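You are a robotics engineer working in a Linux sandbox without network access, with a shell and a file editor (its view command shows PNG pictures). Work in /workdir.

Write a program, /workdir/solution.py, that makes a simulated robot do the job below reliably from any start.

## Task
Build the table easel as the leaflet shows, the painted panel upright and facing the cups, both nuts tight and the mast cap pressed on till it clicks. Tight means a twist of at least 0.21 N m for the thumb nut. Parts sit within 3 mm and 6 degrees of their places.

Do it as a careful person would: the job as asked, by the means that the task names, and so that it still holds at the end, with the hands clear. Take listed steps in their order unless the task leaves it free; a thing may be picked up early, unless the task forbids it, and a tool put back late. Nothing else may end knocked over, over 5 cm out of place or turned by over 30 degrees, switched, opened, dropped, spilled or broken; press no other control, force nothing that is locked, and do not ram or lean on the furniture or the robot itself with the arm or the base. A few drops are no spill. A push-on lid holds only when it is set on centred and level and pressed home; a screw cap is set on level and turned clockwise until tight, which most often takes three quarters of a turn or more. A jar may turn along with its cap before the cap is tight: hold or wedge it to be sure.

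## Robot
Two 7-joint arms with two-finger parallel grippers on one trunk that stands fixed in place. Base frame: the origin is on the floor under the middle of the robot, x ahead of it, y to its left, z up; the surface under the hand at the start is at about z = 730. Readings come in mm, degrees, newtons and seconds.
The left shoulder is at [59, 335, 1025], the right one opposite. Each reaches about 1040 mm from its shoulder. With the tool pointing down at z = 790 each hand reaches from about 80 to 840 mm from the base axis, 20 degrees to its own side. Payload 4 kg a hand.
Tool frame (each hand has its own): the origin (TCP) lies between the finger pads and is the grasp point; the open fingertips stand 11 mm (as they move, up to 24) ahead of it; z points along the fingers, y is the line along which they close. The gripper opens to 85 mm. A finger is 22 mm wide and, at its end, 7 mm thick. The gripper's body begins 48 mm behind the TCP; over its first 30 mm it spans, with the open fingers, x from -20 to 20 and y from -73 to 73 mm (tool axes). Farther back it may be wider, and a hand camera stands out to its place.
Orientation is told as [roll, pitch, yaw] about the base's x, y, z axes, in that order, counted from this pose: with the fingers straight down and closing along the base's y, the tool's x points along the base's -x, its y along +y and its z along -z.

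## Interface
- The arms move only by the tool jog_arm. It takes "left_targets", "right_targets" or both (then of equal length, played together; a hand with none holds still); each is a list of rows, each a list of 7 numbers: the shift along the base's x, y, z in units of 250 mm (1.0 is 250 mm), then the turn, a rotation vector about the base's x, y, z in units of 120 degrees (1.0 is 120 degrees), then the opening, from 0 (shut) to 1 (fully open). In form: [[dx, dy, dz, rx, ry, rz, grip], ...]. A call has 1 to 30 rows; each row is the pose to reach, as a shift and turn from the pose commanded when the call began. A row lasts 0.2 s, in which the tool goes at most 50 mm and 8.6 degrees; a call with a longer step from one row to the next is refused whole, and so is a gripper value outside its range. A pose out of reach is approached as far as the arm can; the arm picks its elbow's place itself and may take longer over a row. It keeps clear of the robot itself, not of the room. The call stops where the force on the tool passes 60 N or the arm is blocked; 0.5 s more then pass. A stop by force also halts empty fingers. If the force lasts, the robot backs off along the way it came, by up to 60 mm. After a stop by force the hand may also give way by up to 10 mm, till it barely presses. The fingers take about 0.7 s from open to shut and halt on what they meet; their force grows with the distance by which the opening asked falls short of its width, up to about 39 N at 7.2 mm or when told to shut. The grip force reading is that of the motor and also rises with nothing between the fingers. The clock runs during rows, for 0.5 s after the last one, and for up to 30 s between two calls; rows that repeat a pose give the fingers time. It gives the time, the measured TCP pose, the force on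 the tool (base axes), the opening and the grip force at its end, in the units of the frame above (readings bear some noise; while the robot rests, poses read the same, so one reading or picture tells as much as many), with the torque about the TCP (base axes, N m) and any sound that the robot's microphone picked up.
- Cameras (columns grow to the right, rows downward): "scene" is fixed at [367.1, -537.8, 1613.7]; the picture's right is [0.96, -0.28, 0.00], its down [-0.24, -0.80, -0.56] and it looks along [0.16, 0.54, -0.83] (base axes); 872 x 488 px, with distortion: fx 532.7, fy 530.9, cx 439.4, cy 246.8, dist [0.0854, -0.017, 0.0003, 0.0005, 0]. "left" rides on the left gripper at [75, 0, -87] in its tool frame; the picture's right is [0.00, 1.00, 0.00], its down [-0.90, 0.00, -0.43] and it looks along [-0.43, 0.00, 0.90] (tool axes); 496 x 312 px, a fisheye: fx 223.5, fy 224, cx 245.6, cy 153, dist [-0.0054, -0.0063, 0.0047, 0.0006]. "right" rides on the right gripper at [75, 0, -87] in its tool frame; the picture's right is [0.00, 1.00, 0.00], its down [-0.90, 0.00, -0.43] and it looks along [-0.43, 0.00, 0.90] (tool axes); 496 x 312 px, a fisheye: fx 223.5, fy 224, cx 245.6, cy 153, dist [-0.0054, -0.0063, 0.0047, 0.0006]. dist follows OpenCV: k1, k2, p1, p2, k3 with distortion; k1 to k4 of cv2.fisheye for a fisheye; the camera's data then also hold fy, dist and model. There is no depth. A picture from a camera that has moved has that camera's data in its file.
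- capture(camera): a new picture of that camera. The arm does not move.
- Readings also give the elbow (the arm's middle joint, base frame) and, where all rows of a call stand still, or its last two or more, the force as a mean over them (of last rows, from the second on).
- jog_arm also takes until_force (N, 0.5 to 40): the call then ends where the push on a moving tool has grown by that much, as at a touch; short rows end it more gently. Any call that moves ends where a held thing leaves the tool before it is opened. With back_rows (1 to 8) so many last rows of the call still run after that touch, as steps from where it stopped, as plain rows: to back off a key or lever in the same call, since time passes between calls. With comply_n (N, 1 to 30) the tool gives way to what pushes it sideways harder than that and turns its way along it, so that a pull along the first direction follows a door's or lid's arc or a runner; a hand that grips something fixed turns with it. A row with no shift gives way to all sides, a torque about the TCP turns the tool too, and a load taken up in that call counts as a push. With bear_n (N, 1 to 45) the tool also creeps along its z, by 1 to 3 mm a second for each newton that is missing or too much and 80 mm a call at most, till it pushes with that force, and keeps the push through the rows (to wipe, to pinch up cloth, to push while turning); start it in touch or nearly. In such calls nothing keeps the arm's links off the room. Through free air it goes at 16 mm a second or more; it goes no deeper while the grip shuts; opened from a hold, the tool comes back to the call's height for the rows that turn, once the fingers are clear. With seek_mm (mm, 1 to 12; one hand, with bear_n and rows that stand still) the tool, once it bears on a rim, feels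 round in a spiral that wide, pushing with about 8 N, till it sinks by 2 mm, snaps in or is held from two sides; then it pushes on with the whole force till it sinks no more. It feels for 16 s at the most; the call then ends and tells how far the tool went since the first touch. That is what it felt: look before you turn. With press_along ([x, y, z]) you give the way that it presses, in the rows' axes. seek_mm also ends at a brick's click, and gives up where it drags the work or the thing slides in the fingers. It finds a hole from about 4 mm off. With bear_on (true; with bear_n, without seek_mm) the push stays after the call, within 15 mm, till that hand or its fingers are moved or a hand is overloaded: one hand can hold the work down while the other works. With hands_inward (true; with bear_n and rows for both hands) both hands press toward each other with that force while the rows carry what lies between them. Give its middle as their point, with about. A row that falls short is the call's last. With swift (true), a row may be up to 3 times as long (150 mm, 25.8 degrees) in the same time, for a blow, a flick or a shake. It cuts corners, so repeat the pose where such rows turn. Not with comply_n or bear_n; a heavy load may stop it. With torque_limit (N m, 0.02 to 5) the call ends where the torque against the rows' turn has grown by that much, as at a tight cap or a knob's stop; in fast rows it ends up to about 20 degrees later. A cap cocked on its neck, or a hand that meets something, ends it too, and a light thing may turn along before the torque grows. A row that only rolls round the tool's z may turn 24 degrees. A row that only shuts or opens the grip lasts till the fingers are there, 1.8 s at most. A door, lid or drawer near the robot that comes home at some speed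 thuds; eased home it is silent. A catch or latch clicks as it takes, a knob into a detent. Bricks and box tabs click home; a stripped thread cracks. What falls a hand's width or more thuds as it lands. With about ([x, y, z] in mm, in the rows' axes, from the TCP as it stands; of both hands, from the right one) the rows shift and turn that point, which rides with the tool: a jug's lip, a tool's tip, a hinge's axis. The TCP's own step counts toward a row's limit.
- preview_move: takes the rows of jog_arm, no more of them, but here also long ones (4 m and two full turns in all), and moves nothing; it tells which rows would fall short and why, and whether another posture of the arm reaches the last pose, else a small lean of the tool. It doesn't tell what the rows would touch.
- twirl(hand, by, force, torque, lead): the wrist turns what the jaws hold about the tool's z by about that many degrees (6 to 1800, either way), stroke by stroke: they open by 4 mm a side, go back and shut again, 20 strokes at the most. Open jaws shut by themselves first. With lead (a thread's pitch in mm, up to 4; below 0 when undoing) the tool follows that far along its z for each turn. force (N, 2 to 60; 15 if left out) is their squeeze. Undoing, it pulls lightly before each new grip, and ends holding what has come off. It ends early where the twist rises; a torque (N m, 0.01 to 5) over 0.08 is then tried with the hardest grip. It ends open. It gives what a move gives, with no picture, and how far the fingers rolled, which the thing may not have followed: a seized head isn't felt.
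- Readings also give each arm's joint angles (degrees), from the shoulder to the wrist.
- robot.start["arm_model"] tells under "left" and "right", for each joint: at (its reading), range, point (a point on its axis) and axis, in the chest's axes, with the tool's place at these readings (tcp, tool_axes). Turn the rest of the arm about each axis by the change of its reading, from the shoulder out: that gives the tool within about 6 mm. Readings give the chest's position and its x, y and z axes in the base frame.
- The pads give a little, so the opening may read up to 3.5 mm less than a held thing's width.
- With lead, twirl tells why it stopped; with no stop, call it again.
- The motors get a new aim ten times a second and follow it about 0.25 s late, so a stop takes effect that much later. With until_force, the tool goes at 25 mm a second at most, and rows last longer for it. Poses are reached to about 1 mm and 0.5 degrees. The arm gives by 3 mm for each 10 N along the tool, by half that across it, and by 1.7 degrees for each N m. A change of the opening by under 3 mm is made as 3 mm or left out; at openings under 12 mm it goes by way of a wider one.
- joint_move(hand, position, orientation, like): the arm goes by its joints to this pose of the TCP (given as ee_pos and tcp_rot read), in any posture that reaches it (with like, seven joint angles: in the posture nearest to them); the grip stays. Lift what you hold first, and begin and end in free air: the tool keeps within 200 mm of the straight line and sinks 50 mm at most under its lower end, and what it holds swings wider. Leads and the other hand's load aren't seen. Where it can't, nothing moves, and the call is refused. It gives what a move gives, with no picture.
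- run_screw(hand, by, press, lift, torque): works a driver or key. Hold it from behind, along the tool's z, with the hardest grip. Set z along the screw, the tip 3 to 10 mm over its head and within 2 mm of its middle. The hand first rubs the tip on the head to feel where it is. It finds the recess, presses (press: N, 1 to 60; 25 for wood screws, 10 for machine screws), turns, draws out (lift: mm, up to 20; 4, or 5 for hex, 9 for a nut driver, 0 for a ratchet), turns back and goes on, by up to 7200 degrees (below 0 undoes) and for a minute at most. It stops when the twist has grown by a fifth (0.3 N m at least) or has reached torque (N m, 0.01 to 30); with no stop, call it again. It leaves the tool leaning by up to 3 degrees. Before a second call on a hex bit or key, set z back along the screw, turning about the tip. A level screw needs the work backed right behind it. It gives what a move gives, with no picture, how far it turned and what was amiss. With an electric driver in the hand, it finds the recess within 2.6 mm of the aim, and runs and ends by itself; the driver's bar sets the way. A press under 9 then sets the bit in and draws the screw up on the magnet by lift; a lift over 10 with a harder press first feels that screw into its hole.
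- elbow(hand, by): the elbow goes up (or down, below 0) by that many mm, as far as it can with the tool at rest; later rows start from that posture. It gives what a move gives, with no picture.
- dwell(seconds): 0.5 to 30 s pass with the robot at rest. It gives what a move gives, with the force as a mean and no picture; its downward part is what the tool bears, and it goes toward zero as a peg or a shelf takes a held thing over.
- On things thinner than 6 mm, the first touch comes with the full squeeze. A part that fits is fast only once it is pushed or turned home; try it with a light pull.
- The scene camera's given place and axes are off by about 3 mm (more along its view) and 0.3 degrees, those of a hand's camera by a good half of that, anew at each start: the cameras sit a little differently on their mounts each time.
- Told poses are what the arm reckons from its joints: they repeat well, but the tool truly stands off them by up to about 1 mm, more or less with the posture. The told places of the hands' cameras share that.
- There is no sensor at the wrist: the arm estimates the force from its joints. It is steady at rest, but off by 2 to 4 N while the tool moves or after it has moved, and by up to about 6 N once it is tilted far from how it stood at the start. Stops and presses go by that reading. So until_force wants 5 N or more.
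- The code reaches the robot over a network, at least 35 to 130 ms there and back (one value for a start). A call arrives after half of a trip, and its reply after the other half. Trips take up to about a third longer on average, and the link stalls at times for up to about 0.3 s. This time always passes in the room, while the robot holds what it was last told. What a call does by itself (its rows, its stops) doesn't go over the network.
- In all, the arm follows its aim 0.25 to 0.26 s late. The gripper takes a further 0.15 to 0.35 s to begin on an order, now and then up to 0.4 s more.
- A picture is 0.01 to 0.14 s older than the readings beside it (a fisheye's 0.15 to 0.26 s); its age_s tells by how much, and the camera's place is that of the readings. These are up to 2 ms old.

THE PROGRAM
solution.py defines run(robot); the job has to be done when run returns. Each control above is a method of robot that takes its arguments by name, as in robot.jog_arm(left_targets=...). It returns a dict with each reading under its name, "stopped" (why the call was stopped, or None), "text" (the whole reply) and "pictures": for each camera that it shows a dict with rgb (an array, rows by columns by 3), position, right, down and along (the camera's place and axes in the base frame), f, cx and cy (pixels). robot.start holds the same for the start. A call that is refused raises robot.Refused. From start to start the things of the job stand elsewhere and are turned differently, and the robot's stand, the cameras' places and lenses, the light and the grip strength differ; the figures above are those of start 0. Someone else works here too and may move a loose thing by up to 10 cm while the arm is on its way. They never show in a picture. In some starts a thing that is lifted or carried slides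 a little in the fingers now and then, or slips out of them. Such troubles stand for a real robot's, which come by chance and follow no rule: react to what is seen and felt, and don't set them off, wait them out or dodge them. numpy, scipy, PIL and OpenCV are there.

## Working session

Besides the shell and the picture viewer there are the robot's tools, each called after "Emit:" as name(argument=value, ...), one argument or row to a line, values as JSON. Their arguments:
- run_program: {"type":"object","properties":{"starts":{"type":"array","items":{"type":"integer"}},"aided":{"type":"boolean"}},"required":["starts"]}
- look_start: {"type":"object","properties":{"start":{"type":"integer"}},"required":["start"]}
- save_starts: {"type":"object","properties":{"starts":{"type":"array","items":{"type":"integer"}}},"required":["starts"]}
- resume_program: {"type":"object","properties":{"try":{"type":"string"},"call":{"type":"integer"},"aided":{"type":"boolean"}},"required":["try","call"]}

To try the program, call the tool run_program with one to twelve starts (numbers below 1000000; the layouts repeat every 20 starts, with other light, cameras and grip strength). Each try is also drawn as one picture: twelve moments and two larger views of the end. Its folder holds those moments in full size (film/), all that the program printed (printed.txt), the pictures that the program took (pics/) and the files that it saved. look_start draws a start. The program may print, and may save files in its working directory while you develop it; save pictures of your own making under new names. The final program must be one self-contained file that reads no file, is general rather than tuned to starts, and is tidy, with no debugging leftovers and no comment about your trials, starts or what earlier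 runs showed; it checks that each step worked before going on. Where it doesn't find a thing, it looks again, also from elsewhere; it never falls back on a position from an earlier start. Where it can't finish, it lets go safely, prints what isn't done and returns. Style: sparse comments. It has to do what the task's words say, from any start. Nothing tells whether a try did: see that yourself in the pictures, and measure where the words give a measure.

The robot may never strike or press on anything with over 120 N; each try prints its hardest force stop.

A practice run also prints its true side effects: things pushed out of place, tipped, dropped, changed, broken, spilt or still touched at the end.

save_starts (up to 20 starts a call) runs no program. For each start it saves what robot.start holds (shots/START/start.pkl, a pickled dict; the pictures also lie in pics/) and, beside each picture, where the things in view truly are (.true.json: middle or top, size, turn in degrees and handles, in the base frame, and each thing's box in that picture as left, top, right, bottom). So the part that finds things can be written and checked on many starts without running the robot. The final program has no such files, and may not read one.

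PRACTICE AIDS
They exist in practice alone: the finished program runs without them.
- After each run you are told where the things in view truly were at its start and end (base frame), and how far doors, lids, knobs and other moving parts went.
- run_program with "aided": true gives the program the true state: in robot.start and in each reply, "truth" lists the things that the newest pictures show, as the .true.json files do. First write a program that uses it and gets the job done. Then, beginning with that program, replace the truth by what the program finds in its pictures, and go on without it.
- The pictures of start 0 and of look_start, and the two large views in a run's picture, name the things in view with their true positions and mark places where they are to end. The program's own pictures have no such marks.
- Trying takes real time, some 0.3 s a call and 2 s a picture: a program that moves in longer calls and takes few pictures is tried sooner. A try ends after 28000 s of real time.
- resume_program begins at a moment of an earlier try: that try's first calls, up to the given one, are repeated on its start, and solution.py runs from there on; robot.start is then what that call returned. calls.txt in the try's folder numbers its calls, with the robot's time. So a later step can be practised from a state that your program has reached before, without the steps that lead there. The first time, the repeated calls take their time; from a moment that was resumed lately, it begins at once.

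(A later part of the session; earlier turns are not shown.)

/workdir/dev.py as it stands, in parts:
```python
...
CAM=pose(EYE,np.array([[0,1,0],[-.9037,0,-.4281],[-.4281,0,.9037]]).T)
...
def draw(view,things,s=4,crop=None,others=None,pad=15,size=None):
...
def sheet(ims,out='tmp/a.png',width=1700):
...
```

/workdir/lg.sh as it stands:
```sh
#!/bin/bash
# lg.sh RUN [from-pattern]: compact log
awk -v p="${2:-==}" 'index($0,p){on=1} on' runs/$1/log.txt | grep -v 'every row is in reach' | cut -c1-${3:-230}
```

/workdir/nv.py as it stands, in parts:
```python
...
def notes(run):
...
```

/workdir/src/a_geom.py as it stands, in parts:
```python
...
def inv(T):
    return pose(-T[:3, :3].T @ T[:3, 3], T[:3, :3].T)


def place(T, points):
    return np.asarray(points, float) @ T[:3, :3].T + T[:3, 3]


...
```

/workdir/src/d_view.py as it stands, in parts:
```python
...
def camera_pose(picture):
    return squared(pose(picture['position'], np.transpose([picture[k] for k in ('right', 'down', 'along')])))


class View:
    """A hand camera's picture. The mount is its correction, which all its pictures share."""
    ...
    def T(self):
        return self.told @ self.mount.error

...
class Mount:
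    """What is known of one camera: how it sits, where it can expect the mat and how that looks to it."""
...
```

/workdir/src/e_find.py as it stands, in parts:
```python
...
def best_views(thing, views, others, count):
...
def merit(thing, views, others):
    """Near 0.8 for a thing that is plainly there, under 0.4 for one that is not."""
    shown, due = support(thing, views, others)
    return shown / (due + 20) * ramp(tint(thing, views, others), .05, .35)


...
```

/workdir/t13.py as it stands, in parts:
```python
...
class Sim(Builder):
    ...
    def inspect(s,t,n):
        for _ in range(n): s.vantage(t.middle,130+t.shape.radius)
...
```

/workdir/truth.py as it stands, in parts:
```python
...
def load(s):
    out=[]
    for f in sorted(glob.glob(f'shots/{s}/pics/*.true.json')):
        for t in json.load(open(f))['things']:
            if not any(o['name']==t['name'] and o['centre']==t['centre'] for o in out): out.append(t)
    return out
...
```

```bash
cd /workdir && cat src/e_find.py
```

```text
# ---------------------------------------------------------------- finding things

LANDMARKS = ('mat', 'base', 'block', 'leaflet')
FLAT = doubt((8., 8., .05), (.02, .02, 8.))


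def ground(points, things, ease=10.):
    """Height of the table, mat or easel base under the points."""
    height = np.full(points.shape[:-1], TABLE if things else MAT)
    for thing in things:
        if thing.kind in ('mat', 'base'):
            local = place(inv(thing.T), points)[..., :2] - thing.shape.middle[:2]
            inside = np.min(thing.shape.solids.half[0, :2] - np.abs(local), -1)
            share = ramp(inside, -ease, ease) if thing.kind == 'mat' else ramp(inside, 0, .1)
            height = np.maximum(height, TABLE + (thing.T[2, 3] - TABLE) * share)
    return height


def spread(rows, n):
    return rows[np.unique(np.linspace(0, len(rows) - 1, n).astype(int))] if len(rows) else rows


class Chart:
    """Pictures laid onto layers at even heights over the ground, as edge directions and colours."""
    LAYER = 8.

    def __init__(self, views, xs, ys, things, cell=3.):
        self.views, self.cell, self.corner = views, cell, np.array([xs[0], ys[0]])
        self.points = grid(xs, ys, cell, 0.)
        self.points[..., 2] = ground(self.points, things)
        self.tall, self.maps = [t for t in things if t.middle[2] > MAT + 50], {}

    def sights(self, layer):
        """For each view: where the layer lies in it, and how much it counts there."""
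        points = self.points + Z * layer * self.LAYER
        coarse = cv2.resize(points, None, fx=.25, fy=.25)
        for view in self.views:
            seen = view.shows(view.project(coarse))
            seen[seen] = view.clear(coarse[seen], self.tall)
            weight = cv2.blur(seen.astype(np.float32), (3, 3)) ** 3 / norm(coarse - view.T[:3, 3]) ** 3 * 1e7
            yield view, view.project(points), cv2.resize(weight.astype(np.float32), points.shape[1::-1])

    def layer(self, layer, colour):
        if layer not in self.maps:
            total, sums = .03, dict.fromkeys([*COLOURS, 'cos', 'sin'], 0)
            for view, uv, weight in self.sights(layer):
                image = view.sample(view.image, uv)
                gx, gy = (cv2.Sobel(image, -1, *order, scale=.125) for order in ((0, 1), (1, 0)))
                xx, yy, xy = (np.einsum('ijk,ijk->ij', *pair) for pair in ((gx, gx), (gy, gy), (gx, gy)))
                share = weight / (xx + yy + 50)
                sums['cos'] += (xx - yy) * share
                sums['sin'] += 2 * xy * share
                for name, likeness in zip(COLOURS, view.likeness(COLOURS, uv)):
                    sums[name] += likeness * weight
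                total += weight
            self.maps[layer] = {k: cv2.GaussianBlur(v / total, None, .8).astype(np.float16) for k, v in sums.items()}
        return self.maps[layer][colour].astype(np.float32)

    def match(self, terms, layers):
        """The weighted sum of the maps, each taken at its offset from every cell."""
        h, w = self.points.shape[:2]
        out = np.zeros((h, w), np.float32)
        for (x, y, z), colour, weight in terms:
            key = int(round(z / self.LAYER)), colour
            if key not in layers:
                layers[key] = self.layer(*key)
            i, j = int(round(x / self.cell)), int(round(y / self.cell))
            if abs(i) < h and abs(j) < w:
                source = layers[key][max(i, 0):h + min(i, 0), max(j, 0):w + min(j, 0)]
                out[max(-i, 0):h - max(i, 0), max(-j, 0):w - max(j, 0)] += source * np.float32(weight)
        return out

    def guesses(self, kind, rest, free, count, headings=None):
        """The best places and headings for a kind that rests in the given way."""
        shape = SHAPES[kind]
        T = pose(-rest @ shape.middle * [1, 1, 0] - Z * (shape.hull @ rest[2]).min(), rest)
        if kind == 'mat':
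            T = np.eye(4)
        if kind == 'washer':
            T = shifted(T, Z * 4)
        eye = place(inv(T), [-1500, 0, 2000] if kind in ('panel', 'leaflet') else Z * 3000)
        points, across, rims, _ = shape.outline(eye)
        edges = np.stack([place(T, points), unit(across @ rest.T * [1, 1, 0])], 1)
        faces = shape.faces[(np.sum(shape.faces[:, 1] * unit(eye - shape.faces[:, 0]), 1) > .3), 0]
        inside, colour = place(T, faces[~shape.hides(eye, faces)]), shape.colour
        outside = edges[rims, 0] + edges[rims, 1] * 5
        outside = outside[~shape.hides(eye, place(inv(T), outside * [1, 1, 0]))]
        if kind == 'panel':
            inside, colour = place(T, WHEEL[WHEEL[:, 1] > WHEEL[:, 2] - .5] * 41 + [-2, 0, 75]), 'paint'
        edges, inside, outside = (spread(a[a.reshape(len(a), -1)[:, 2] < 85], n) for a, n in ((edges, 44), (inside, 20), (outside, 20)))
        if headings is None:
            alike = 1 if kind in ROUND and abs(rest[2, 2]) > .99 else RESTS[kind][2]
            headings = np.arange(0, alike, np.clip(np.degrees(2.5 * self.cell / shape.radius), 2, 30))
        best, heading, layers = np.full(free.shape, -9.), np.zeros(free.shape), {}
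        for a in headings:
            R = rot(Z * a)
            terms = [(p, colour, .5 / len(inside)) for p in inside @ R.T]
            terms += [(p, colour, -.3 / len(outside)) for p in outside @ R.T]
            for p, (x, y, _) in edges @ R.T:
                terms += [(p, 'cos', (x * x - y * y) / len(edges)), (p, 'sin', 2 * x * y / len(edges))]
            worth = self.match(terms, layers)
            heading[worth > best] = a
            best = np.maximum(best, worth)
        best[~free] = -9
        found = []
        for _ in range(count):
            at = np.unravel_index(best.argmax(), best.shape)
            if best[at] < .12 or found and best[at] < .5 * found[0][0]:
                break
            found.append((best[at], Thing(kind, pose(self.points[at], rot(Z * heading[at])) @ T)))
            best[norm(self.points - self.points[at]) < max(12, .15 * shape.radius)] = -9
        return found


def best_views(thing, views, others, count):
    def worth(view):
        points = place(thing.T, spread(thing.shape.hull, 24))
        seen = view.shows(view.project(points))
        seen[seen] = view.clear(points[seen], [t for t in others if t is not thing])
        return np.sum(seen / norm(points - view.T[:3, 3]))
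    return [v for v in sorted(views, key=worth, reverse=True)[:count] if worth(v) > 0]


def support(thing, views, others):
    """The length of a thing's edges that the pictures bear out, and the length that they should show."""
    sums = np.zeros(2)
    for view in views:
        points, across, rims, _ = thing.outline(view, others)
        if len(points):
            found, strength, scale = view.edges(place(thing.T, points), across @ thing.T[:3, :3].T, 2.5)
            weight = np.minimum(scale * thing.shape.step, 4) * np.where(rims, 1, .6)
            sums += [weight @ (ramp(strength, 2, 7) * np.exp(-(found / (.7 + .25 * scale)) ** 2)), weight.sum()]
    return sums


def tint(thing, views, others):
    """The share of a thing's visible surface that has its colour."""
    shape, sums = thing.shape, np.array([.2, .5])
    for view in views:
        eye = place(inv(thing.T), view.T[:3, 3])
        faces = shape.faces[np.sum(shape.faces[:, 1] * unit(eye - shape.faces[:, 0]), 1) > .3, 0]
        # The panel's edges are bare wood.
        faces = place(thing.T, faces[~shape.hides(eye, faces) & ((thing.kind != 'panel') | (faces[:, 0] < -1.9))])
        faces = faces[view.shows(view.project(faces)) & view.clear(faces, [t for t in others if t is not thing])]
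        if len(faces):
            weight = (300 / norm(thing.middle - view.T[:3, 3])) ** 2
            sums += [view.likeness([shape.colour], view.project(faces))[0].sum() * weight, len(faces) * weight]
    return sums[0] / sums[1]


def merit(thing, views, others):
    """Near 0.8 for a thing that is plainly there, under 0.4 for one that is not."""
    shown, due = support(thing, views, others)
    return shown / (due + 20) * ramp(tint(thing, views, others), .05, .35)


def update(thing, views, others, near, far, prior=None, riders=(), jumps=(), credible=lambda T: True):
    """Fits a thing near its expected pose, unless the pictures clearly show that it has moved. Tells whether it has."""
    group, prior = (thing, *riders), thing.T if prior is None else prior
    links, about = [inv(thing.T) @ t.T for t in group], thing.shape.middle

    def settle(T):
        for part, link in zip(group, links):
            part.T = squared(T @ link)

    def fit(start, reaches, trust):
        # A thing that looks a little too small seems to lie farther off, which is no real shift.
        depth = np.r_[.02 * (place(prior, about) - views[-1].T[:3, 3]), 0, 0, 0]
        lenient = np.linalg.inv(np.linalg.inv(trust) + np.outer(depth, depth))
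        settle(start)
        refine(thing, views, others, reaches, lenient, prior, riders)
        shown, due = sum(support(part, views, others) for part in group)
        miss = np.linalg.solve(trust, lenient @ offset(thing.T, prior, about))
        return shown - .3 * due - miss @ far @ miss, due, miss @ near @ miss, nudged(prior, miss, place(prior, about))

    worth, due, surprise, T = fit(thing.T, (4, 3, 2, 1.5), near)
    better, _, _, moved = max((fit(start, (8, 6, 4, 3, 2, 1.5), far) for start in (T, *jumps)), key=lambda f: f[0])
    changed = (better > worth + .08 * due + 6 or surprise > 14 and better > worth - 3) and credible(moved)
    if changed: log('   moved', thing.kind, round(worth), round(better), round(due), round(surprise), offset(moved, prior, thing.shape.middle).round(1))  # dev
    settle(moved if changed else T)
    return changed


def resemblance(kind, old, was, view, T):
    """The share of the edges of a thing in an old picture that a new one shows alike, given its poses in both."""
    points, across, _, _ = Thing(kind, was).outline(old)
    if not len(points):
        return 0.
    (a, first, _), (b, second, _) = (v.edges(place(P, points), across @ P[:3, :3].T, 2.5) for v, P in ((old, was), (view, T)))
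    weight = ramp(first, 3, 8)
    return weight @ (ramp(second, 2, 5) * np.exp(-((a - b) / .7) ** 2)) / (weight.sum() + 3)


def overlap(thing, others):
    """The share of a thing that lies inside others or under the table."""
    points = place(thing.T, thing.shape.faces[:, 0] - thing.shape.faces[:, 1] * 1.5)
    inside = points[:, 2] < TABLE - 1
    for other in others:
        if other is not thing and norm(other.middle - thing.middle) < other.shape.radius + thing.shape.radius:
            inside |= other.shape.holds(place(inv(other.T), points))
    return inside.mean()


def variants(thing, fallen):
    """Poses that a first fit may have been taken for."""
    x, y, z = thing.T[:3, :3].T
    turns = {'ledge': [y * 15, y * -15, Z * 180], 'rail': [y * a for a in (20, -20, 90, -90, 180) if fallen or (rot(y * a) @ z)[2] > -.4],
             'clamp': [x * 20, x * -20, y * 15, y * -15, Z * 180]}.get(thing.kind, [])
    if thing.kind in ('upright', 'mast', 'peg'):
        turns = [Z * 180] + [z * 90] * fallen
    if thing.kind in ('nut', 'cap', 'cup'):
        axes = [Z, -Z, -z] + [n * np.sin(a) + Z * np.cos(a) for a, k in ((.5, 6), (1, 9), (1.57, 12), (2.2, 6)) for n in circle(k)]
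        turns = [rotvec(swing(z, axis)) for axis in axes if fallen or axis[2] > -.3]
    return [Thing(thing.kind, turned(thing.T, turn, thing.middle)) for turn in turns]


def trust_in(thing):
    if thing.kind == 'washer':
        return doubt(5., 2.)
    return FLAT if thing.kind in LANDMARKS else doubt(5., 15.)


def levelled(thing, things, fallen=False):
    """The thing lying flat on the ground, if it all but does."""
    R, hull = thing.T[:3, :3], place(thing.T, thing.shape.hull)
    floor = ground(hull, [t for t in things if t is not thing], .1)
    k = np.abs(R[2]).argmax()
    up = R[:, k] * np.sign(R[2, k])
    if thing.kind in ROUND and k != 2:
        # Without its cradle a peg rests on its tip.
        up = unit(unit(Z - R[:, 2] * R[2, 2]) - R[:, 2] * .14 * (thing.kind == 'peg' and (fallen or thing.fallen)))
    if angle(up, Z) > 18 or thing.kind == 'panel' or np.ptp(floor) > 1 and thing.kind != 'ledge':
        return None
    flat = Thing(thing.kind, turned(thing.T, rotvec(swing(up, Z)), thing.middle))
    sunk = floor.max() - place(flat.T, thing.shape.hull)[:, 2].min()
    flat.T = shifted(flat.T, Z * (sunk + 8 * (thing.kind == 'washer' and sunk < -4)))
    return flat if -3 < flat.middle[2] - thing.middle[2] < (3 if thing.kind == 'washer' else 6) else None


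def polish(thing, views, things, fallen=False):
    """Tries other ways in which a thing may lie, and keeps the one that explains the most."""
    others = [t for t in things if t is not thing]
    views = best_views(thing, views, others, 5)

    def worth(fit):
        shown, due = support(fit, views, others)
        return (shown - .4 * due) * (1 - 3 * overlap(fit, others))

    fits = variants(thing, fallen)
    for fit in fits:
        refine(fit, views, others, (4, 3, 2), doubt(3., 12.))
    fits = [Thing(thing.kind, thing.T)] + sorted(fits, key=worth)[-4:]
    for fit in fits:
        refine(fit, views, others, (3, 2.5, 2, 1.5, 1.5), trust_in(fit))
    best = max(fits, key=worth)
    flat = levelled(best, others, fallen)
    if flat:
        refine(flat, views, others, (3, 2, 1.5), FLAT)
    thing.T = flat.T if flat and (worth(flat) > .8 * worth(best) or gap(flat.T, best.T)[1] < 3) else best.T


def landmark(chart, kind, things, headings=None):
    """The mat, the easel's base or the leaflet, or None."""
    free = chart.points[..., 2] < TABLE + 6 if kind == 'leaflet' else chart.points[..., 2] > 0
    for likely, thing in chart.guesses(kind, RESTS[kind][0][0], free, 1, headings):
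        log(kind, round(likely, 2), thing.middle)  # dev
        if likely > (.45 if kind == 'leaflet' else .58):
            refine(thing, best_views(thing, chart.views, things, 6), things, (7, 6, 5, 4, 3, 2, 1.5), FLAT)
            return thing


def search(chart, kind, count, things, fallen=False):
    """Up to `count` more things of a kind that the chart's pictures show."""
    free = np.ones(chart.points.shape[:2], bool)
    standing = Solids.join(t.shape.solids.moved(t.T) for t in things if t.kind not in ('mat', 'base'))
    for i in range(len(standing)):
        free &= standing[i:i + 1].distance(chart.points.reshape(-1, 3) + Z * 7).reshape(free.shape) > 2
    usual, odd, _ = RESTS[kind]
    guesses = [g for rest in usual + odd * fallen for g in chart.guesses(kind, rest, free, count + 3)]
    guesses = sorted(guesses, key=lambda g: -g[0])[:count * len(usual + odd * fallen) + 3]
    fits = []
    for likely, thing in guesses:
        views = best_views(thing, chart.views, things, 5)
        refine(thing, views, things, (6, 5, 4, 3, 2, 1.5), trust_in(thing))
        fits.append((likely + merit(thing, views, things) - overlap(thing, things), likely, thing))
    tried = []
    for rank, likely, thing in sorted(fits, key=lambda f: -f[0]):
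        if rank < .65 or len(tried) > count + 1 or sum(worth > .65 for worth, _, _ in tried) >= count:
            break
        if all(norm(thing.middle - t.middle) > 6 or worth < .5 for worth, _, t in tried):
            polish(thing, chart.views, things, fallen)
            tried.append((merit(thing, best_views(thing, chart.views, things, 5), things) - overlap(thing, things), likely, thing))
    found = []
    for worth, likely, thing in sorted(tried, key=lambda f: -f[0] - .5 * f[1]):
        if worth > .4 and worth + likely > 1 and len(found) < count and overlap(thing, found) < .05:
            found.append(thing)
    log(kind, *[(round(w, 2), round(k, 2), *t.middle.astype(int).tolist(), int(angle(t.T[:3, 2], Z)), t in found) for w, k, t in tried])  # dev
    return found
```

```bash
cd /workdir && ls runs/021_start7 runs/021_start7/pics | grep -v '_left\|_right' | head -20; ls -t runs/021_start7/pics | head -4; cat runs/021_start7/calls.txt | grep capture | tail -2; ls runs/021_start7/pics/*png | wc -l; ls runs/021_start7/pics/*png | tail -3
```

```text
runs/021_start7:
calls.txt
film
film.png
log.txt
notes.pkl
pics
printed.txt
solution.py
states.pkl

runs/021_start7/pics:
000_scene.json
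000_scene.png
000_left.json
000_left.png
000_right.json
000_right.png
515 939.1 s capture
521 949.1 s capture
108
runs/021_start7/pics/559_right.png
runs/021_start7/pics/566_right.png
runs/021_start7/pics/573_left.png
```

```bash
cd /workdir && python3 - <<'E'
import cv2,numpy as np
a=cv2.imread('runs/021_start7/pics/573_left.png'); a=cv2.resize(a,None,fx=2,fy=2,interpolation=cv2.INTER_CUBIC)
import glob
f=sorted(glob.glob('runs/021_start7/film/*'));print(f)
b=cv2.imread(f[-1]); b=cv2.resize(b,(992,int(992*b.shape[0]/b.shape[1])))
cv2.imwrite('tmp/a.png',np.vstack([a,b]))
E
```

```text
['runs/021_start7/film/00_0s.png', 'runs/021_start7/film/01_59s.png', 'runs/021_start7/film/02_82s.png', 'runs/021_start7/film/03_121s.png', 'runs/021_start7/film/04_175s.png', 'runs/021_start7/film/05_224s.png', 'runs/021_start7/film/06_314s.png', 'runs/021_start7/film/07_393s.png', 'runs/021_start7/film/08_551s.png', 'runs/021_start7/film/09_761s.png', 'runs/021_start7/film/10_848s.png', 'runs/021_start7/film/11_953s.png']
```

View /workdir/tmp/a.png

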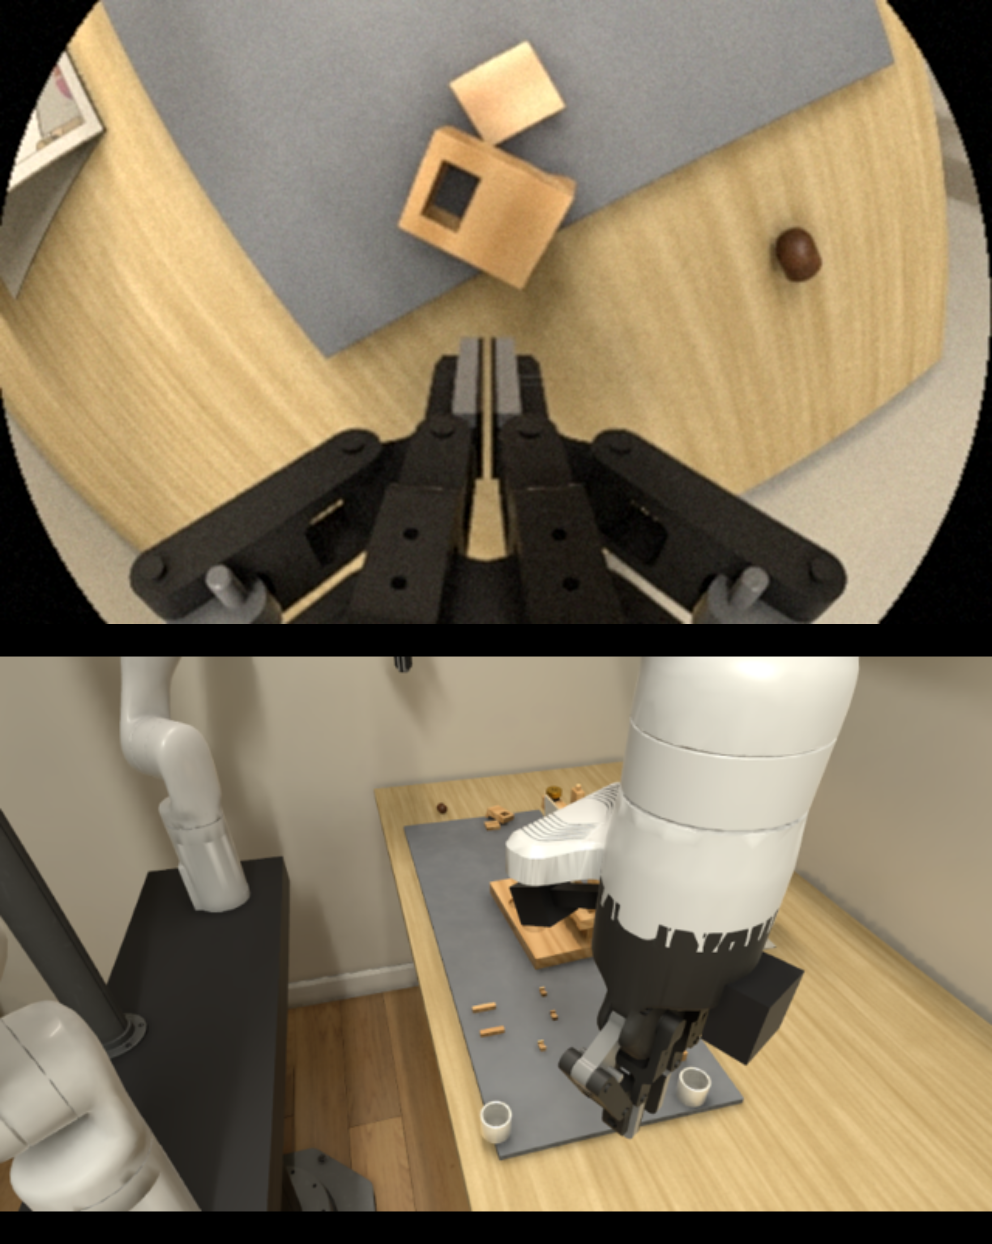

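```bash
cd /workdir && head -30 runs/021_start7/log.txt | cut -c1-200 | grep -i 'clamp\|block'; python3 - <<'E'
from nv import *
import json
V=notes('021_start7')
for v in V:
    c=[(q['centre'],q['tilt'],q.get('turn')) for q in (v.truth or []) if 'clamp' in q['name']]
    if c: print(v.number,v.tag,c)
j=json.load(open('runs/021_start7/pics/573_left.json'))
rgb=cv2.imread('runs/021_start7/pics/573_left.png')[...,::-1].copy()
pic=dict(j,rgb=rgb); cam=camera_pose(pic); tool=cam@inv(CAM)
m=Mount(); v=View(pic,tool,3,m)
th=V[-1].things
cl=[t for t in th if t.kind in('clamp','block')]
print(cl[0].middle,merit(cl[0],[v],th))
S=[x for x in V if x.tag=='survey']
bv=best_views(cl[0],S,th,3)
sheet([draw(v,cl,others=th,size=600)]+[draw(x,cl,others=th,size=500) for x in bv])
E
```

```text
clamp (0.74, 0.73, 647, 506, 752, 13, True)
block (0.54, 0.87, 620, 476, 747, 0, True) (0.28, 0.51, 563, 0, 773, 0, False) (0.26, 0.51, 563, 208, 773, 0, False)
0 survey [([648.0, 507.0, 752.0], 14, None)]
1 survey [([648.0, 507.0, 752.0], 14, None)]
2 survey [([648.0, 507.0, 752.0], 14, None)]
3 survey [([648.0, 507.0, 752.0], 14, None)]
4 survey [([648.0, 507.0, 752.0], 14, None)]
5 survey [([648.0, 507.0, 752.0], 14, None)]
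6 survey [([648.0, 507.0, 752.0], 14, None)]
7 survey [([648.0, 507.0, 752.0], 14, None)]
8 survey [([648.0, 507.0, 752.0], 14, None)]
9 survey [([648.0, 507.0, 752.0], 14, None)]
10 survey [([648.0, 507.0, 752.0], 14, None)]
11 survey [([648.0, 507.0, 752.0], 14, None)]
12 take [([648.0, 507.0, 752.0], 14, None)]
14 sight [([648.0, 507.0, 752.0], 14, None)]
15 sight [([648.0, 507.0, 752.0], 14, None)]
16 done [([648.0, 507.0, 752.0], 14, None)]
17 take [([648.0, 507.0, 752.0], 14, None)]
19 sight [([648.0, 507.0, 752.0], 14, None)]
20 sight [([648.0, 507.0, 752.0], 14, None)]
21 done [([648.0, 507.0, 752.0], 14, None)]
22 take [([648.0, 507.0, 752.0], 14, None)]
24 sight [([648.0, 507.0, 752.0], 14, None)]
25 sight [([648.0, 507.0, 752.0], 14, None)]
26 probe [([648.0, 507.0, 752.0], 14, None)]
27 probe [([648.0, 507.0, 752.0], 14, None)]
28 sight [([648.0, 507.0, 752.0], 14, None)]
29 probe [([648.0, 507.0, 752.0], 14, None)]
30 sight [([648.0, 507.0, 752.0], 14, None)]
31 probe [([648.0, 507.0, 752.0], 14, None)]
32 probe [([648.0, 507.0, 752.0], 14, None)]
33 sight [([648.0, 507.0, 752.0], 14, None)]
34 probe [([648.0, 507.0, 752.0], 14, None)]
35 probe [([648.0, 507.0, 752.0], 14, None)]
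36 sight [([648.0, 507.0, 752.0], 14, None)]
37 probe [([648.0, 507.0, 752.0], 14, None)]
38 probe [([648.0, 507.0, 752.0], 14, None)]
39 done [([648.0, 507.0, 752.0], 14, None)]
40 take [([648.0, 507.0, 752.0], 14, None)]
42 sight [([648.0, 507.0, 752.0], 14, None)]
43 sight [([648.0, 507.0, 752.0], 14, None)]
44 probe [([648.0, 507.0, 752.0], 14, None)]
45 probe [([648.0, 507.0, 752.0], 14, None)]
46 done [([648.0, 507.0, 752.0], 14, None)]
47 take [([648.0, 507.0, 752.0], 14, None)]
49 sight [([648.0, 507.0, 752.0], 14, None)]
50 sight [([648.0, 507.0, 752.0], 14, None)]
51 angled [([648.0, 507.0, 752.0], 14, None)]
52 done [([648.0, 507.0, 752.0], 14, None)]
53 take [([648.0, 507.0, 752.0], 14, None)]
55 sight [([648.0, 508.0, 752.0], 14, None)]
56 sight [([648.0, 508.0, 752.0], 14, None)]
57 done [([648.0, 508.0, 752.0], 14, None)]
58 take [([648.0, 508.0, 752.0], 14, None)]
60 sight [([648.0, 508.0, 752.0], 14, None)]
61 sight [([648.0, 508.0, 752.0], 14, None)]
62 done [([648.0, 508.0, 752.0], 14, None)]
63 take [([648.0, 508.0, 752.0], 14, None)]
65 sight [([648.0, 508.0, 752.0], 14, None)]
66 sight [([648.0, 508.0, 752.0], 14, None)]
67 done [([648.0, 508.0, 752.0], 14, None)]
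68 again [([648.0, 508.0, 752.0], 14, None)]
69 again [([648.0, 508.0, 752.0], 14, None)]
70 inspect [([648.0, 508.0, 752.0], 14, None)]
71 take [([648.0, 508.0, 752.0], 14, None)]
73 sight [([648.0, 508.0, 752.0], 14, None)]
74 sight [([648.0, 508.0, 752.0], 14, None)]
75 done [([648.0, 508.0, 752.0], 14, None)]
76 tight [([648.0, 508.0, 752.0], 13, None)]
77 inspect [([648.0, 508.0, 752.0], 13, None)]
78 inspect [([648.0, 508.0, 752.0], 13, None)]
79 take [([648.0, 508.0, 752.0], 13, None)]
81 sight [([648.0, 508.0, 752.0], 13, None)]
82 sight [([648.0, 508.0, 752.0], 13, None)]
83 done [([648.0, 508.0, 752.0], 13, None)]
84 tight [([649.0, 508.0, 752.0], 13, None)]
85 take [([649.0, 508.0, 752.0], 13, None)]
87 sight [([649.0, 508.0, 752.0], 13, None)]
88 sight [([649.0, 508.0, 752.0], 13, None)]
89 angled [([649.0, 508.0, 752.0], 13, None)]
90 done [([649.0, 508.0, 752.0], 13, None)]
91 take [([649.0, 508.0, 752.0], 13, None)]
93 sight [([649.0, 508.0, 752.0], 13, None)]
94 sight [([649.0, 508.0, 752.0], 13, None)]
95 probe [([649.0, 508.0, 752.0], 13, None)]
96 probe [([649.0, 508.0, 752.0], 13, None)]
97 done [([649.0, 508.0, 752.0], 13, None)]
98 take [([649.0, 508.0, 752.0], 13, None)]
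100 watch [([649.0, 508.0, 752.0], 13, None)]
101 sight [([649.0, 508.0, 752.0], 13, None)]
102 sight [([649.0, 508.0, 752.0], 13, None)]
103 done [([649.0, 508.0, 752.0], 13, None)]Traceback (most recent call last):
  File "<stdin>", line 13, in <module>
  File "<string>", line 789, in merit
  File "<string>", line 782, in tint
  File "<string>", line 476, in likeness
AttributeError: 'NoneType' object has no attribute 'astype'
```

View /workdir/tmp/a.png

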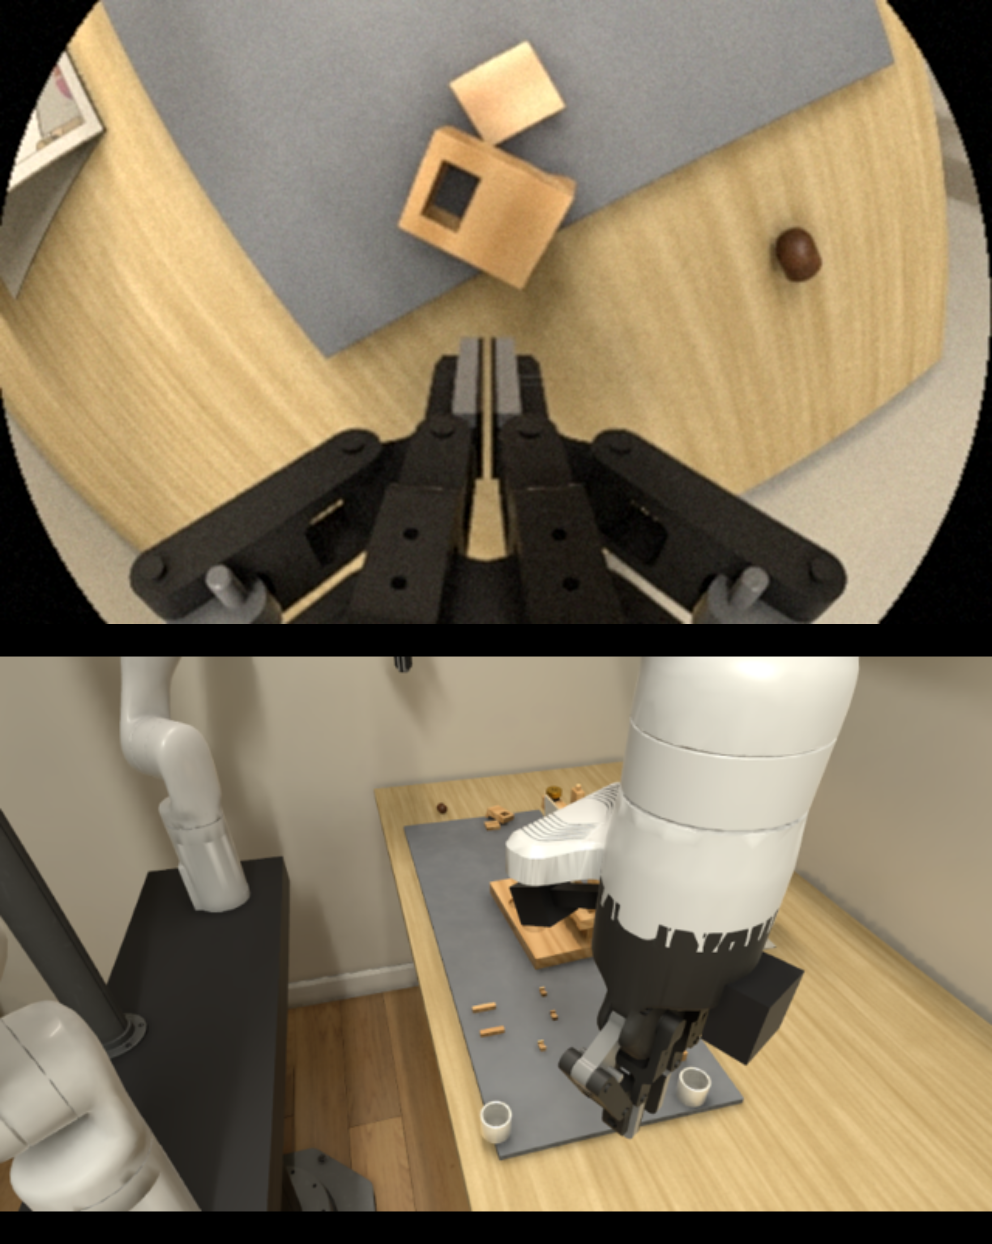

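```bash
cd /workdir && ./lg.sh 021_start2 "('ledge" 220; ./lg.sh 021_start16 "('cap" 220; python3 - <<'E'
from nv import *
V=notes('021_start2'); a=[v for v in V if v.tag in('recover','inspect')][-2:]
W=notes('021_start16'); b=[v for v in W if v.tag in('recover','inspect')][-3:]
sheet([draw(v,v.focus,others=v.things,size=560,pad=50) for v in a+b])
for v in a[-1:]+b[-1:]:
    for t in v.focus+[v.things[1]]: print(t.kind,t.middle,t.T[:3,:3].round(2).tolist(), place(inv(v.things[1].T),t.middle))
E
```

```text
== ('ledge', 0) t=263.7 cpu=42 mem=185
plan ('ledge', 0) left w50 [-7.  0. 10.] c7.7 (z[-0.   0.1 -1. ] x[0.  1.  0.1] s435) (z[-0.   0.1 -1. ] x[-0.   1.   0.1] s601) (64, 64)
274 not there #[54] ledge m0.01 e[-34.9  68.5  -0.3] t0/0
ledge (0.81, 0.86, 461, 85, 756, 0, True)
286 recover #[55, 56] ledge m0.84 e[ 0.4 -0.6 -0. ] t0/0
END 300.9 ['there is no way to take the ledge; still to fit: ledge, rail, washer, nut, mast, peg, panel, clamp, cap, cup']
== ('cap', 0) t=1139.3 cpu=62 mem=192
1143 inspect #[123] cap m0.41
plan ('cap', 0) left w21 [0. 0. 7.] c19.0 (z[-0.   0.1 -1. ] x[ 0.  -1.  -0.1] s486) (z[ 0.3  0.  -1. ] x[-1.  -0.  -0.3] s661) (35, 35)
1150 take #[124] cap m0.69 [ 0.6  0.6  0.1 -0.  -0.   0.1]
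   grip 21.1 21 [ 0.76  0.04 -0.04 -0.02 -0.11  0.31]
   heard thud
   STOP stopped in row 14 (left hand): the held thing left the tool; the commanded pose is now the measured one []
cap (0.46, 0.6, 599, 136, 780, 130, True) (0.47, 0.54, 596, 138, 780, 113, False) (0.44, 0.46, 606, 137, 776, 111, False)
1176 recover #[126, 127] cap m0.23
   unwound left [ -44.   80. -132.  113.   97.   80. -164.] [-44.  20. -29.  75.  10.  87. 136.] 15.9s (0.5099019513592495, 0.28284264067846715)
cap (0.59, 0.56, 609, 136, 771, 73, True) (0.45, 0.46, 600, 144, 779, 64, False) (0.53, 0.43, 603, 137, 774, 55, False)
1209 recover #[129, 130] cap m0.45
1218 inspect #[131, 132] cap m0.48
   unwound left [-65.  44. -93.  74.  46. 104. 104.] [-44.  20. -29.  75.   9.  88. 136.] 3.8s (0.8062257748298691, 0.24487766449325135)
END 1236.0 ['there is no way to take the cap; still to fit: cap, cup']Traceback (most recent call last):
  File "<stdin>", line 4, in <module>
  File "/workdir/dev.py", line 19, in draw
    uv=np.concatenate([view.project(place(t.T,t.shape.hull)) for t in (crop or things)])
ValueError: need at least one array to concatenate
```

View /workdir/tmp/a.png

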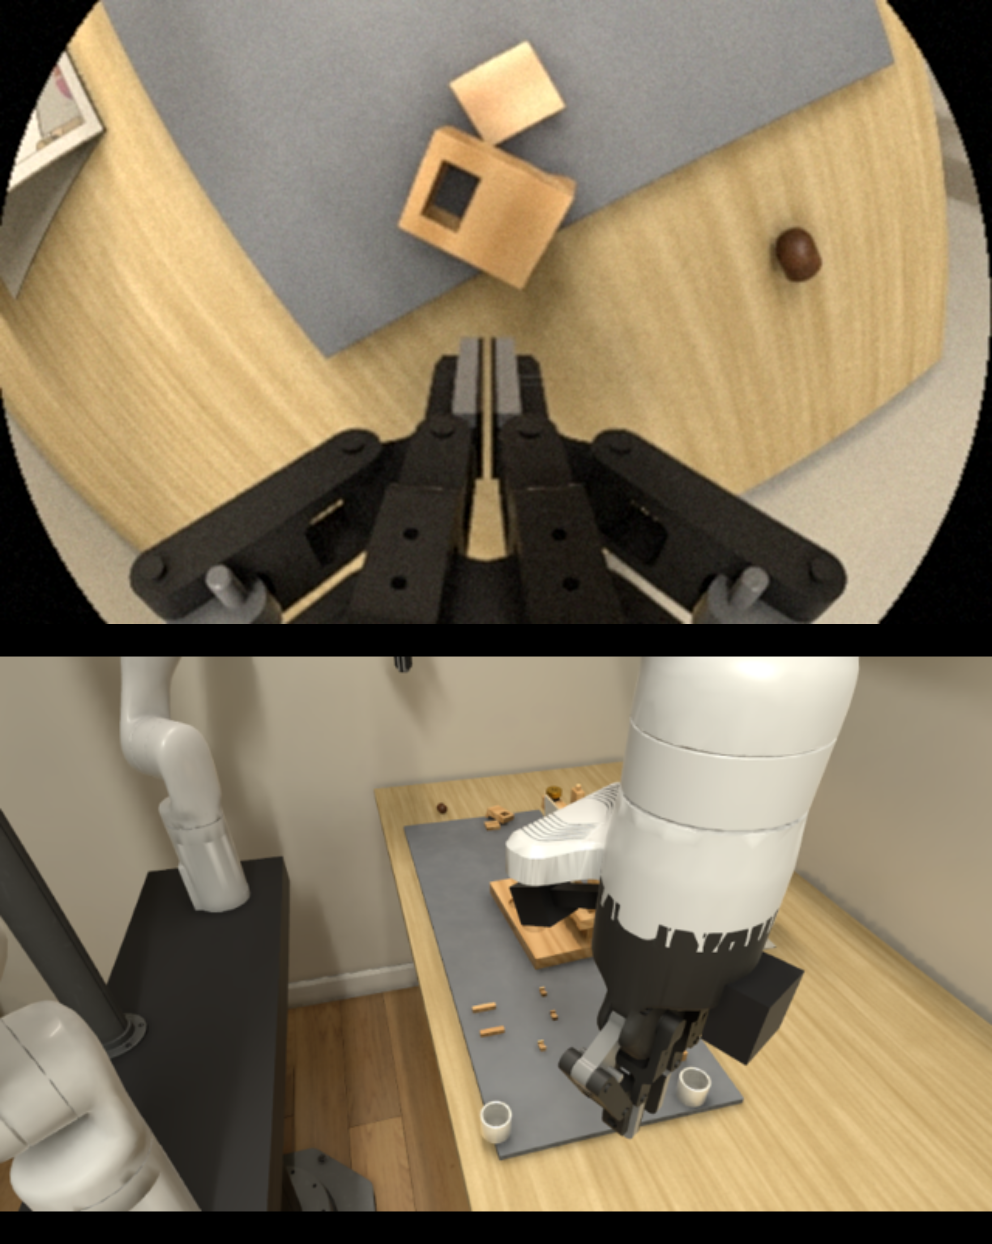

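```bash
cd /workdir && rm tmp/a.png; python3 - <<'E'
from nv import *
V=notes('021_start2'); a=[v for v in V if v.tag in('recover',)][-2:]
W=notes('021_start16'); b=[v for v in W if v.tag in('inspect',)][-2:]
ims=[cv2.resize(v.rgb,None,fx=1.6,fy=1.6,interpolation=cv2.INTER_CUBIC) for v in a]
sheet(ims+[draw(v,v.focus,others=v.things,size=700,pad=50) for v in b])
for v in b[-1:]:
    for t in v.focus+[v.things[1]]: print(t.kind,t.middle,t.T[:3,:3].round(2).tolist(), place(inv(v.things[1].T),t.middle))
print(a[-1].things[1].T[:3,3],[q for q in a[-1].truth if 'ledge' in q['name']])
E
```

```text
cap [608.74 136.59 771.12] [[0.04, -0.92, 0.39], [0.07, 0.4, 0.92], [-1.0, -0.01, 0.08]] [-82.77  31.08   3.22]
base [656.75 105.86 754.97] [[1.0, -0.01, -0.0], [0.01, 1.0, 0.0], [0.0, -0.0, 1.0]] [-35.  -0. -13.]
[611.61 154.65 767.99] [{'name': 'grooved ledge', 'centre': [461.0, 86.0, 757.0], 'size': [228.0, 50.0, 30.0], 'yaw': -90.0, 'tilt': 0, 'foot_top_z': [742.0, 772.0]}]
```

View /workdir/tmp/a.png

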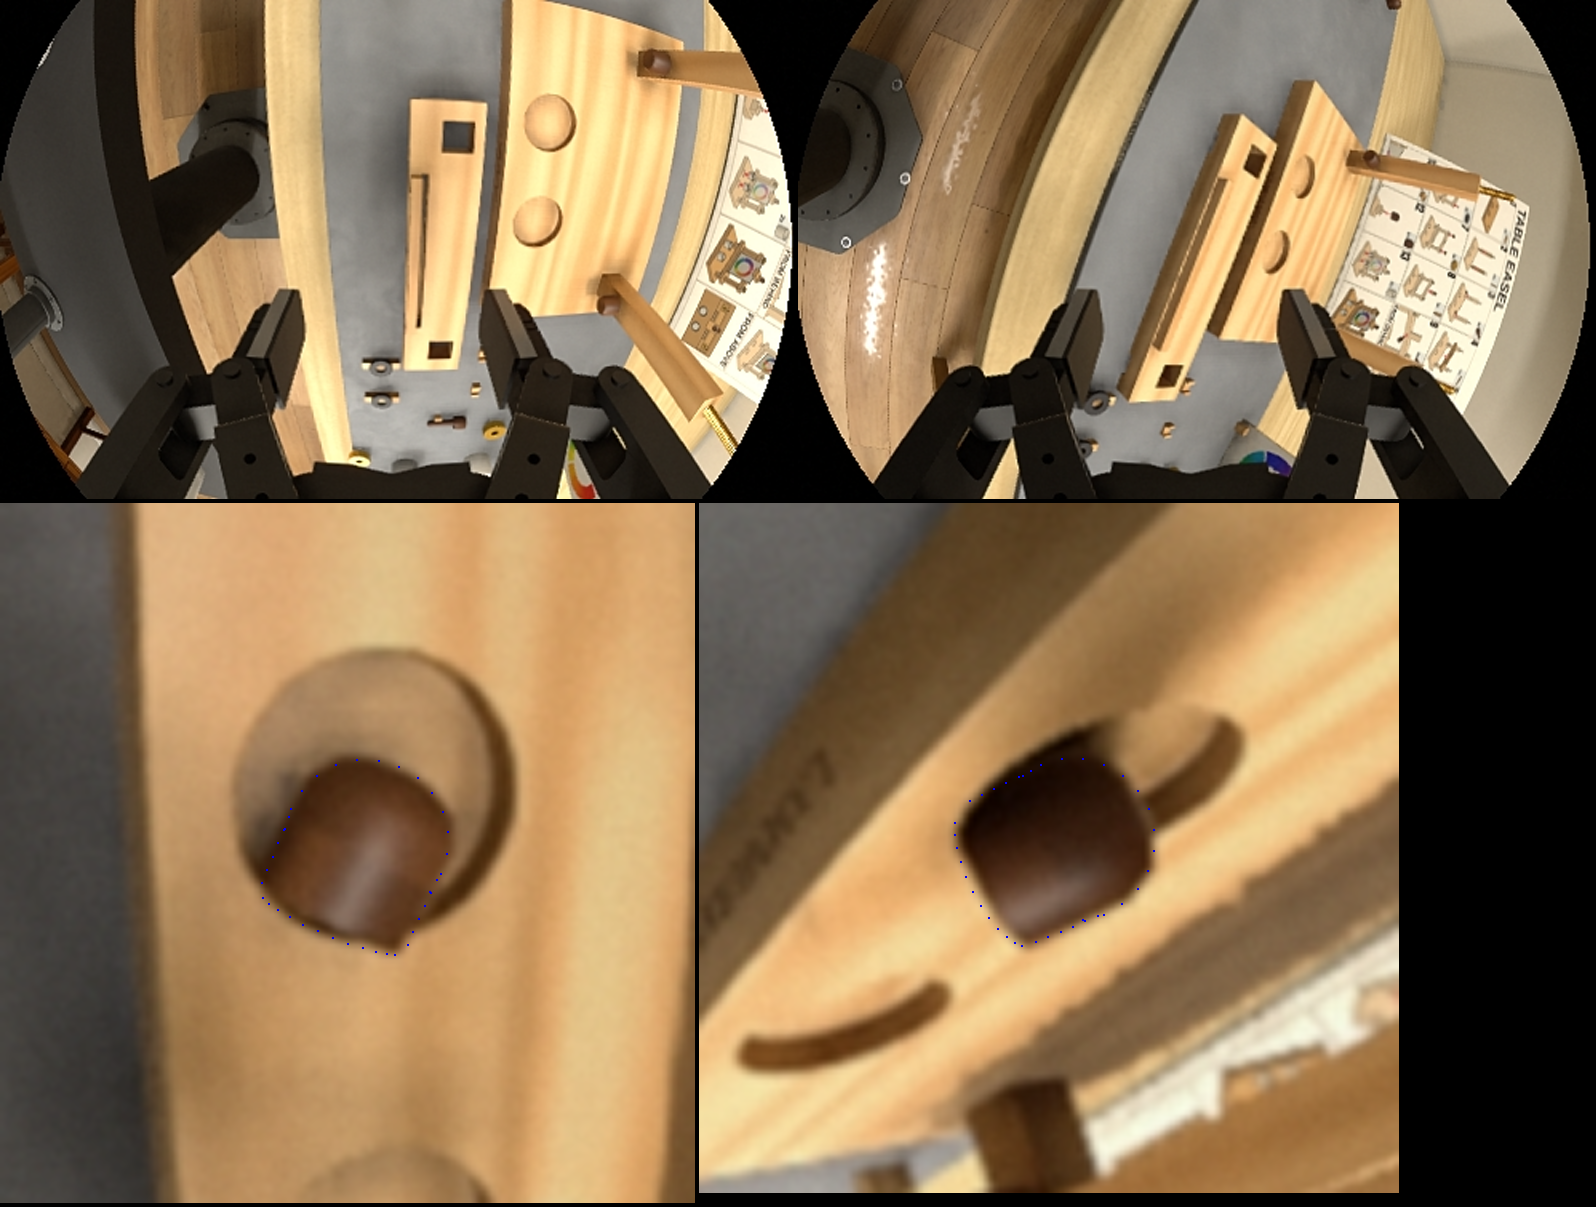

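```bash
cd /workdir
for d in runs/017_* runs/019_* runs/020_* runs/021_*; do awk -v d=$d '/^==/{s=$2 $3; n++} /left the tool|not there|heard thud|slip\? |recover/{k=($0~/left the tool/)?"LEFT":($0~/not there/)?"GONE":($0~/thud/)?"thud":($0~/recover/)?"rec":""; if(k!="") h=h " " s k} END{print substr(d,6), n, h}' $d/log.txt; done; grep -h "moved \(upright\|peg\|ledge\|rail\|nut\|mast\|clamp\|cap\|cup\)" -B1 runs/021_*/log.txt | grep "slip?" 
```

```text
017_start1 3 
017_start15 3  ('upright',-1)LEFT ('upright',-1)rec ('peg',-1)rec ('peg',-1)rec
017_start16 3  ('upright',-1)GONE ('upright',-1)rec
017_start3 3  ('upright',-1)GONE ('upright',-1)rec
017_start4 9  ('peg',0)thud ('peg',0)rec ('peg',0)thud ('peg',0)rec ('peg',0)thud
017_start5 10 
017_start7 13  ('cap',0)rec
019_start0 6  ('ledge',0)rec ('rail',0)thud ('rail',0)rec ('rail',0)rec
019_start1 9  ('peg',0)LEFT
019_start14 5 
019_start15 10 
019_start3 13  ('nut',-1)LEFT ('nut',-1)rec ('nut',-1)LEFT ('nut',-1)rec ('panel',0)GONE ('panel',0)rec ('panel',0)rec
019_start4 10  ('cap',0)rec
019_start8 12  ('rail',0)GONE ('rail',0)rec ('peg',0)LEFT
019_start9 12  rec ('rail',0)thud ('rail',0)LEFT ('rail',0)rec ('peg',0)LEFT
020_start0 17  ('cup',1)GONE ('cup',1)rec
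020_start1 17  ('clamp',0)rec
020_start14 17  ('nut',-1)LEFT ('nut',-1)rec ('nut',-1)LEFT ('nut',-1)rec ('peg',0)LEFT ('clamp',0)rec
020_start16 13  ('peg',0)rec ('panel',0)LEFT ('panel',0)rec ('panel',0)rec
020_start2 13  rec rec ('rail',0)LEFT ('rail',0)rec ('peg',0)LEFT ('panel',0)LEFT ('panel',0)rec ('panel',0)rec
020_start3 17 
020_start8 17  rec ('ledge',0)thud ('clamp',0)rec ('clamp',0)rec
020_start9 17  ('upright',1)thud ('upright',1)LEFT ('upright',1)rec ('peg',0)LEFT
021_start10 17  ('upright',1)GONE ('upright',1)rec ('peg',0)LEFT
021_start11 17  ('peg',0)LEFT
021_start16 15  ('upright',1)GONE ('upright',1)rec ('peg',0)LEFT ('peg',0)rec ('peg',0)LEFT ('peg',0)rec ('peg',0)LEFT ('cap',0)thud ('cap',0)LEFT ('cap',0)rec ('cap',0)rec
021_start19 17  ('peg',0)LEFT ('cup',-1)rec
021_start2 5  rec ('ledge',0)GONE ('ledge',0)rec
021_start4 17  ('peg',1)rec ('ledge',0)GONE ('ledge',0)rec ('nut',-1)LEFT ('nut',-1)rec
021_start5 17  ('nut',-1)rec ('nut',-1)rec
021_start7 14  ('peg',0)LEFT ('clamp',0)rec ('clamp',0)rec
   slip? 0.22 0.04 [-4.4  2.5  1.6 -0.3 -1.2 -0. ]
   slip? 0.58 0.78 [ 1.3 -0.  -3.1 -0.   0.1  0.1]
```

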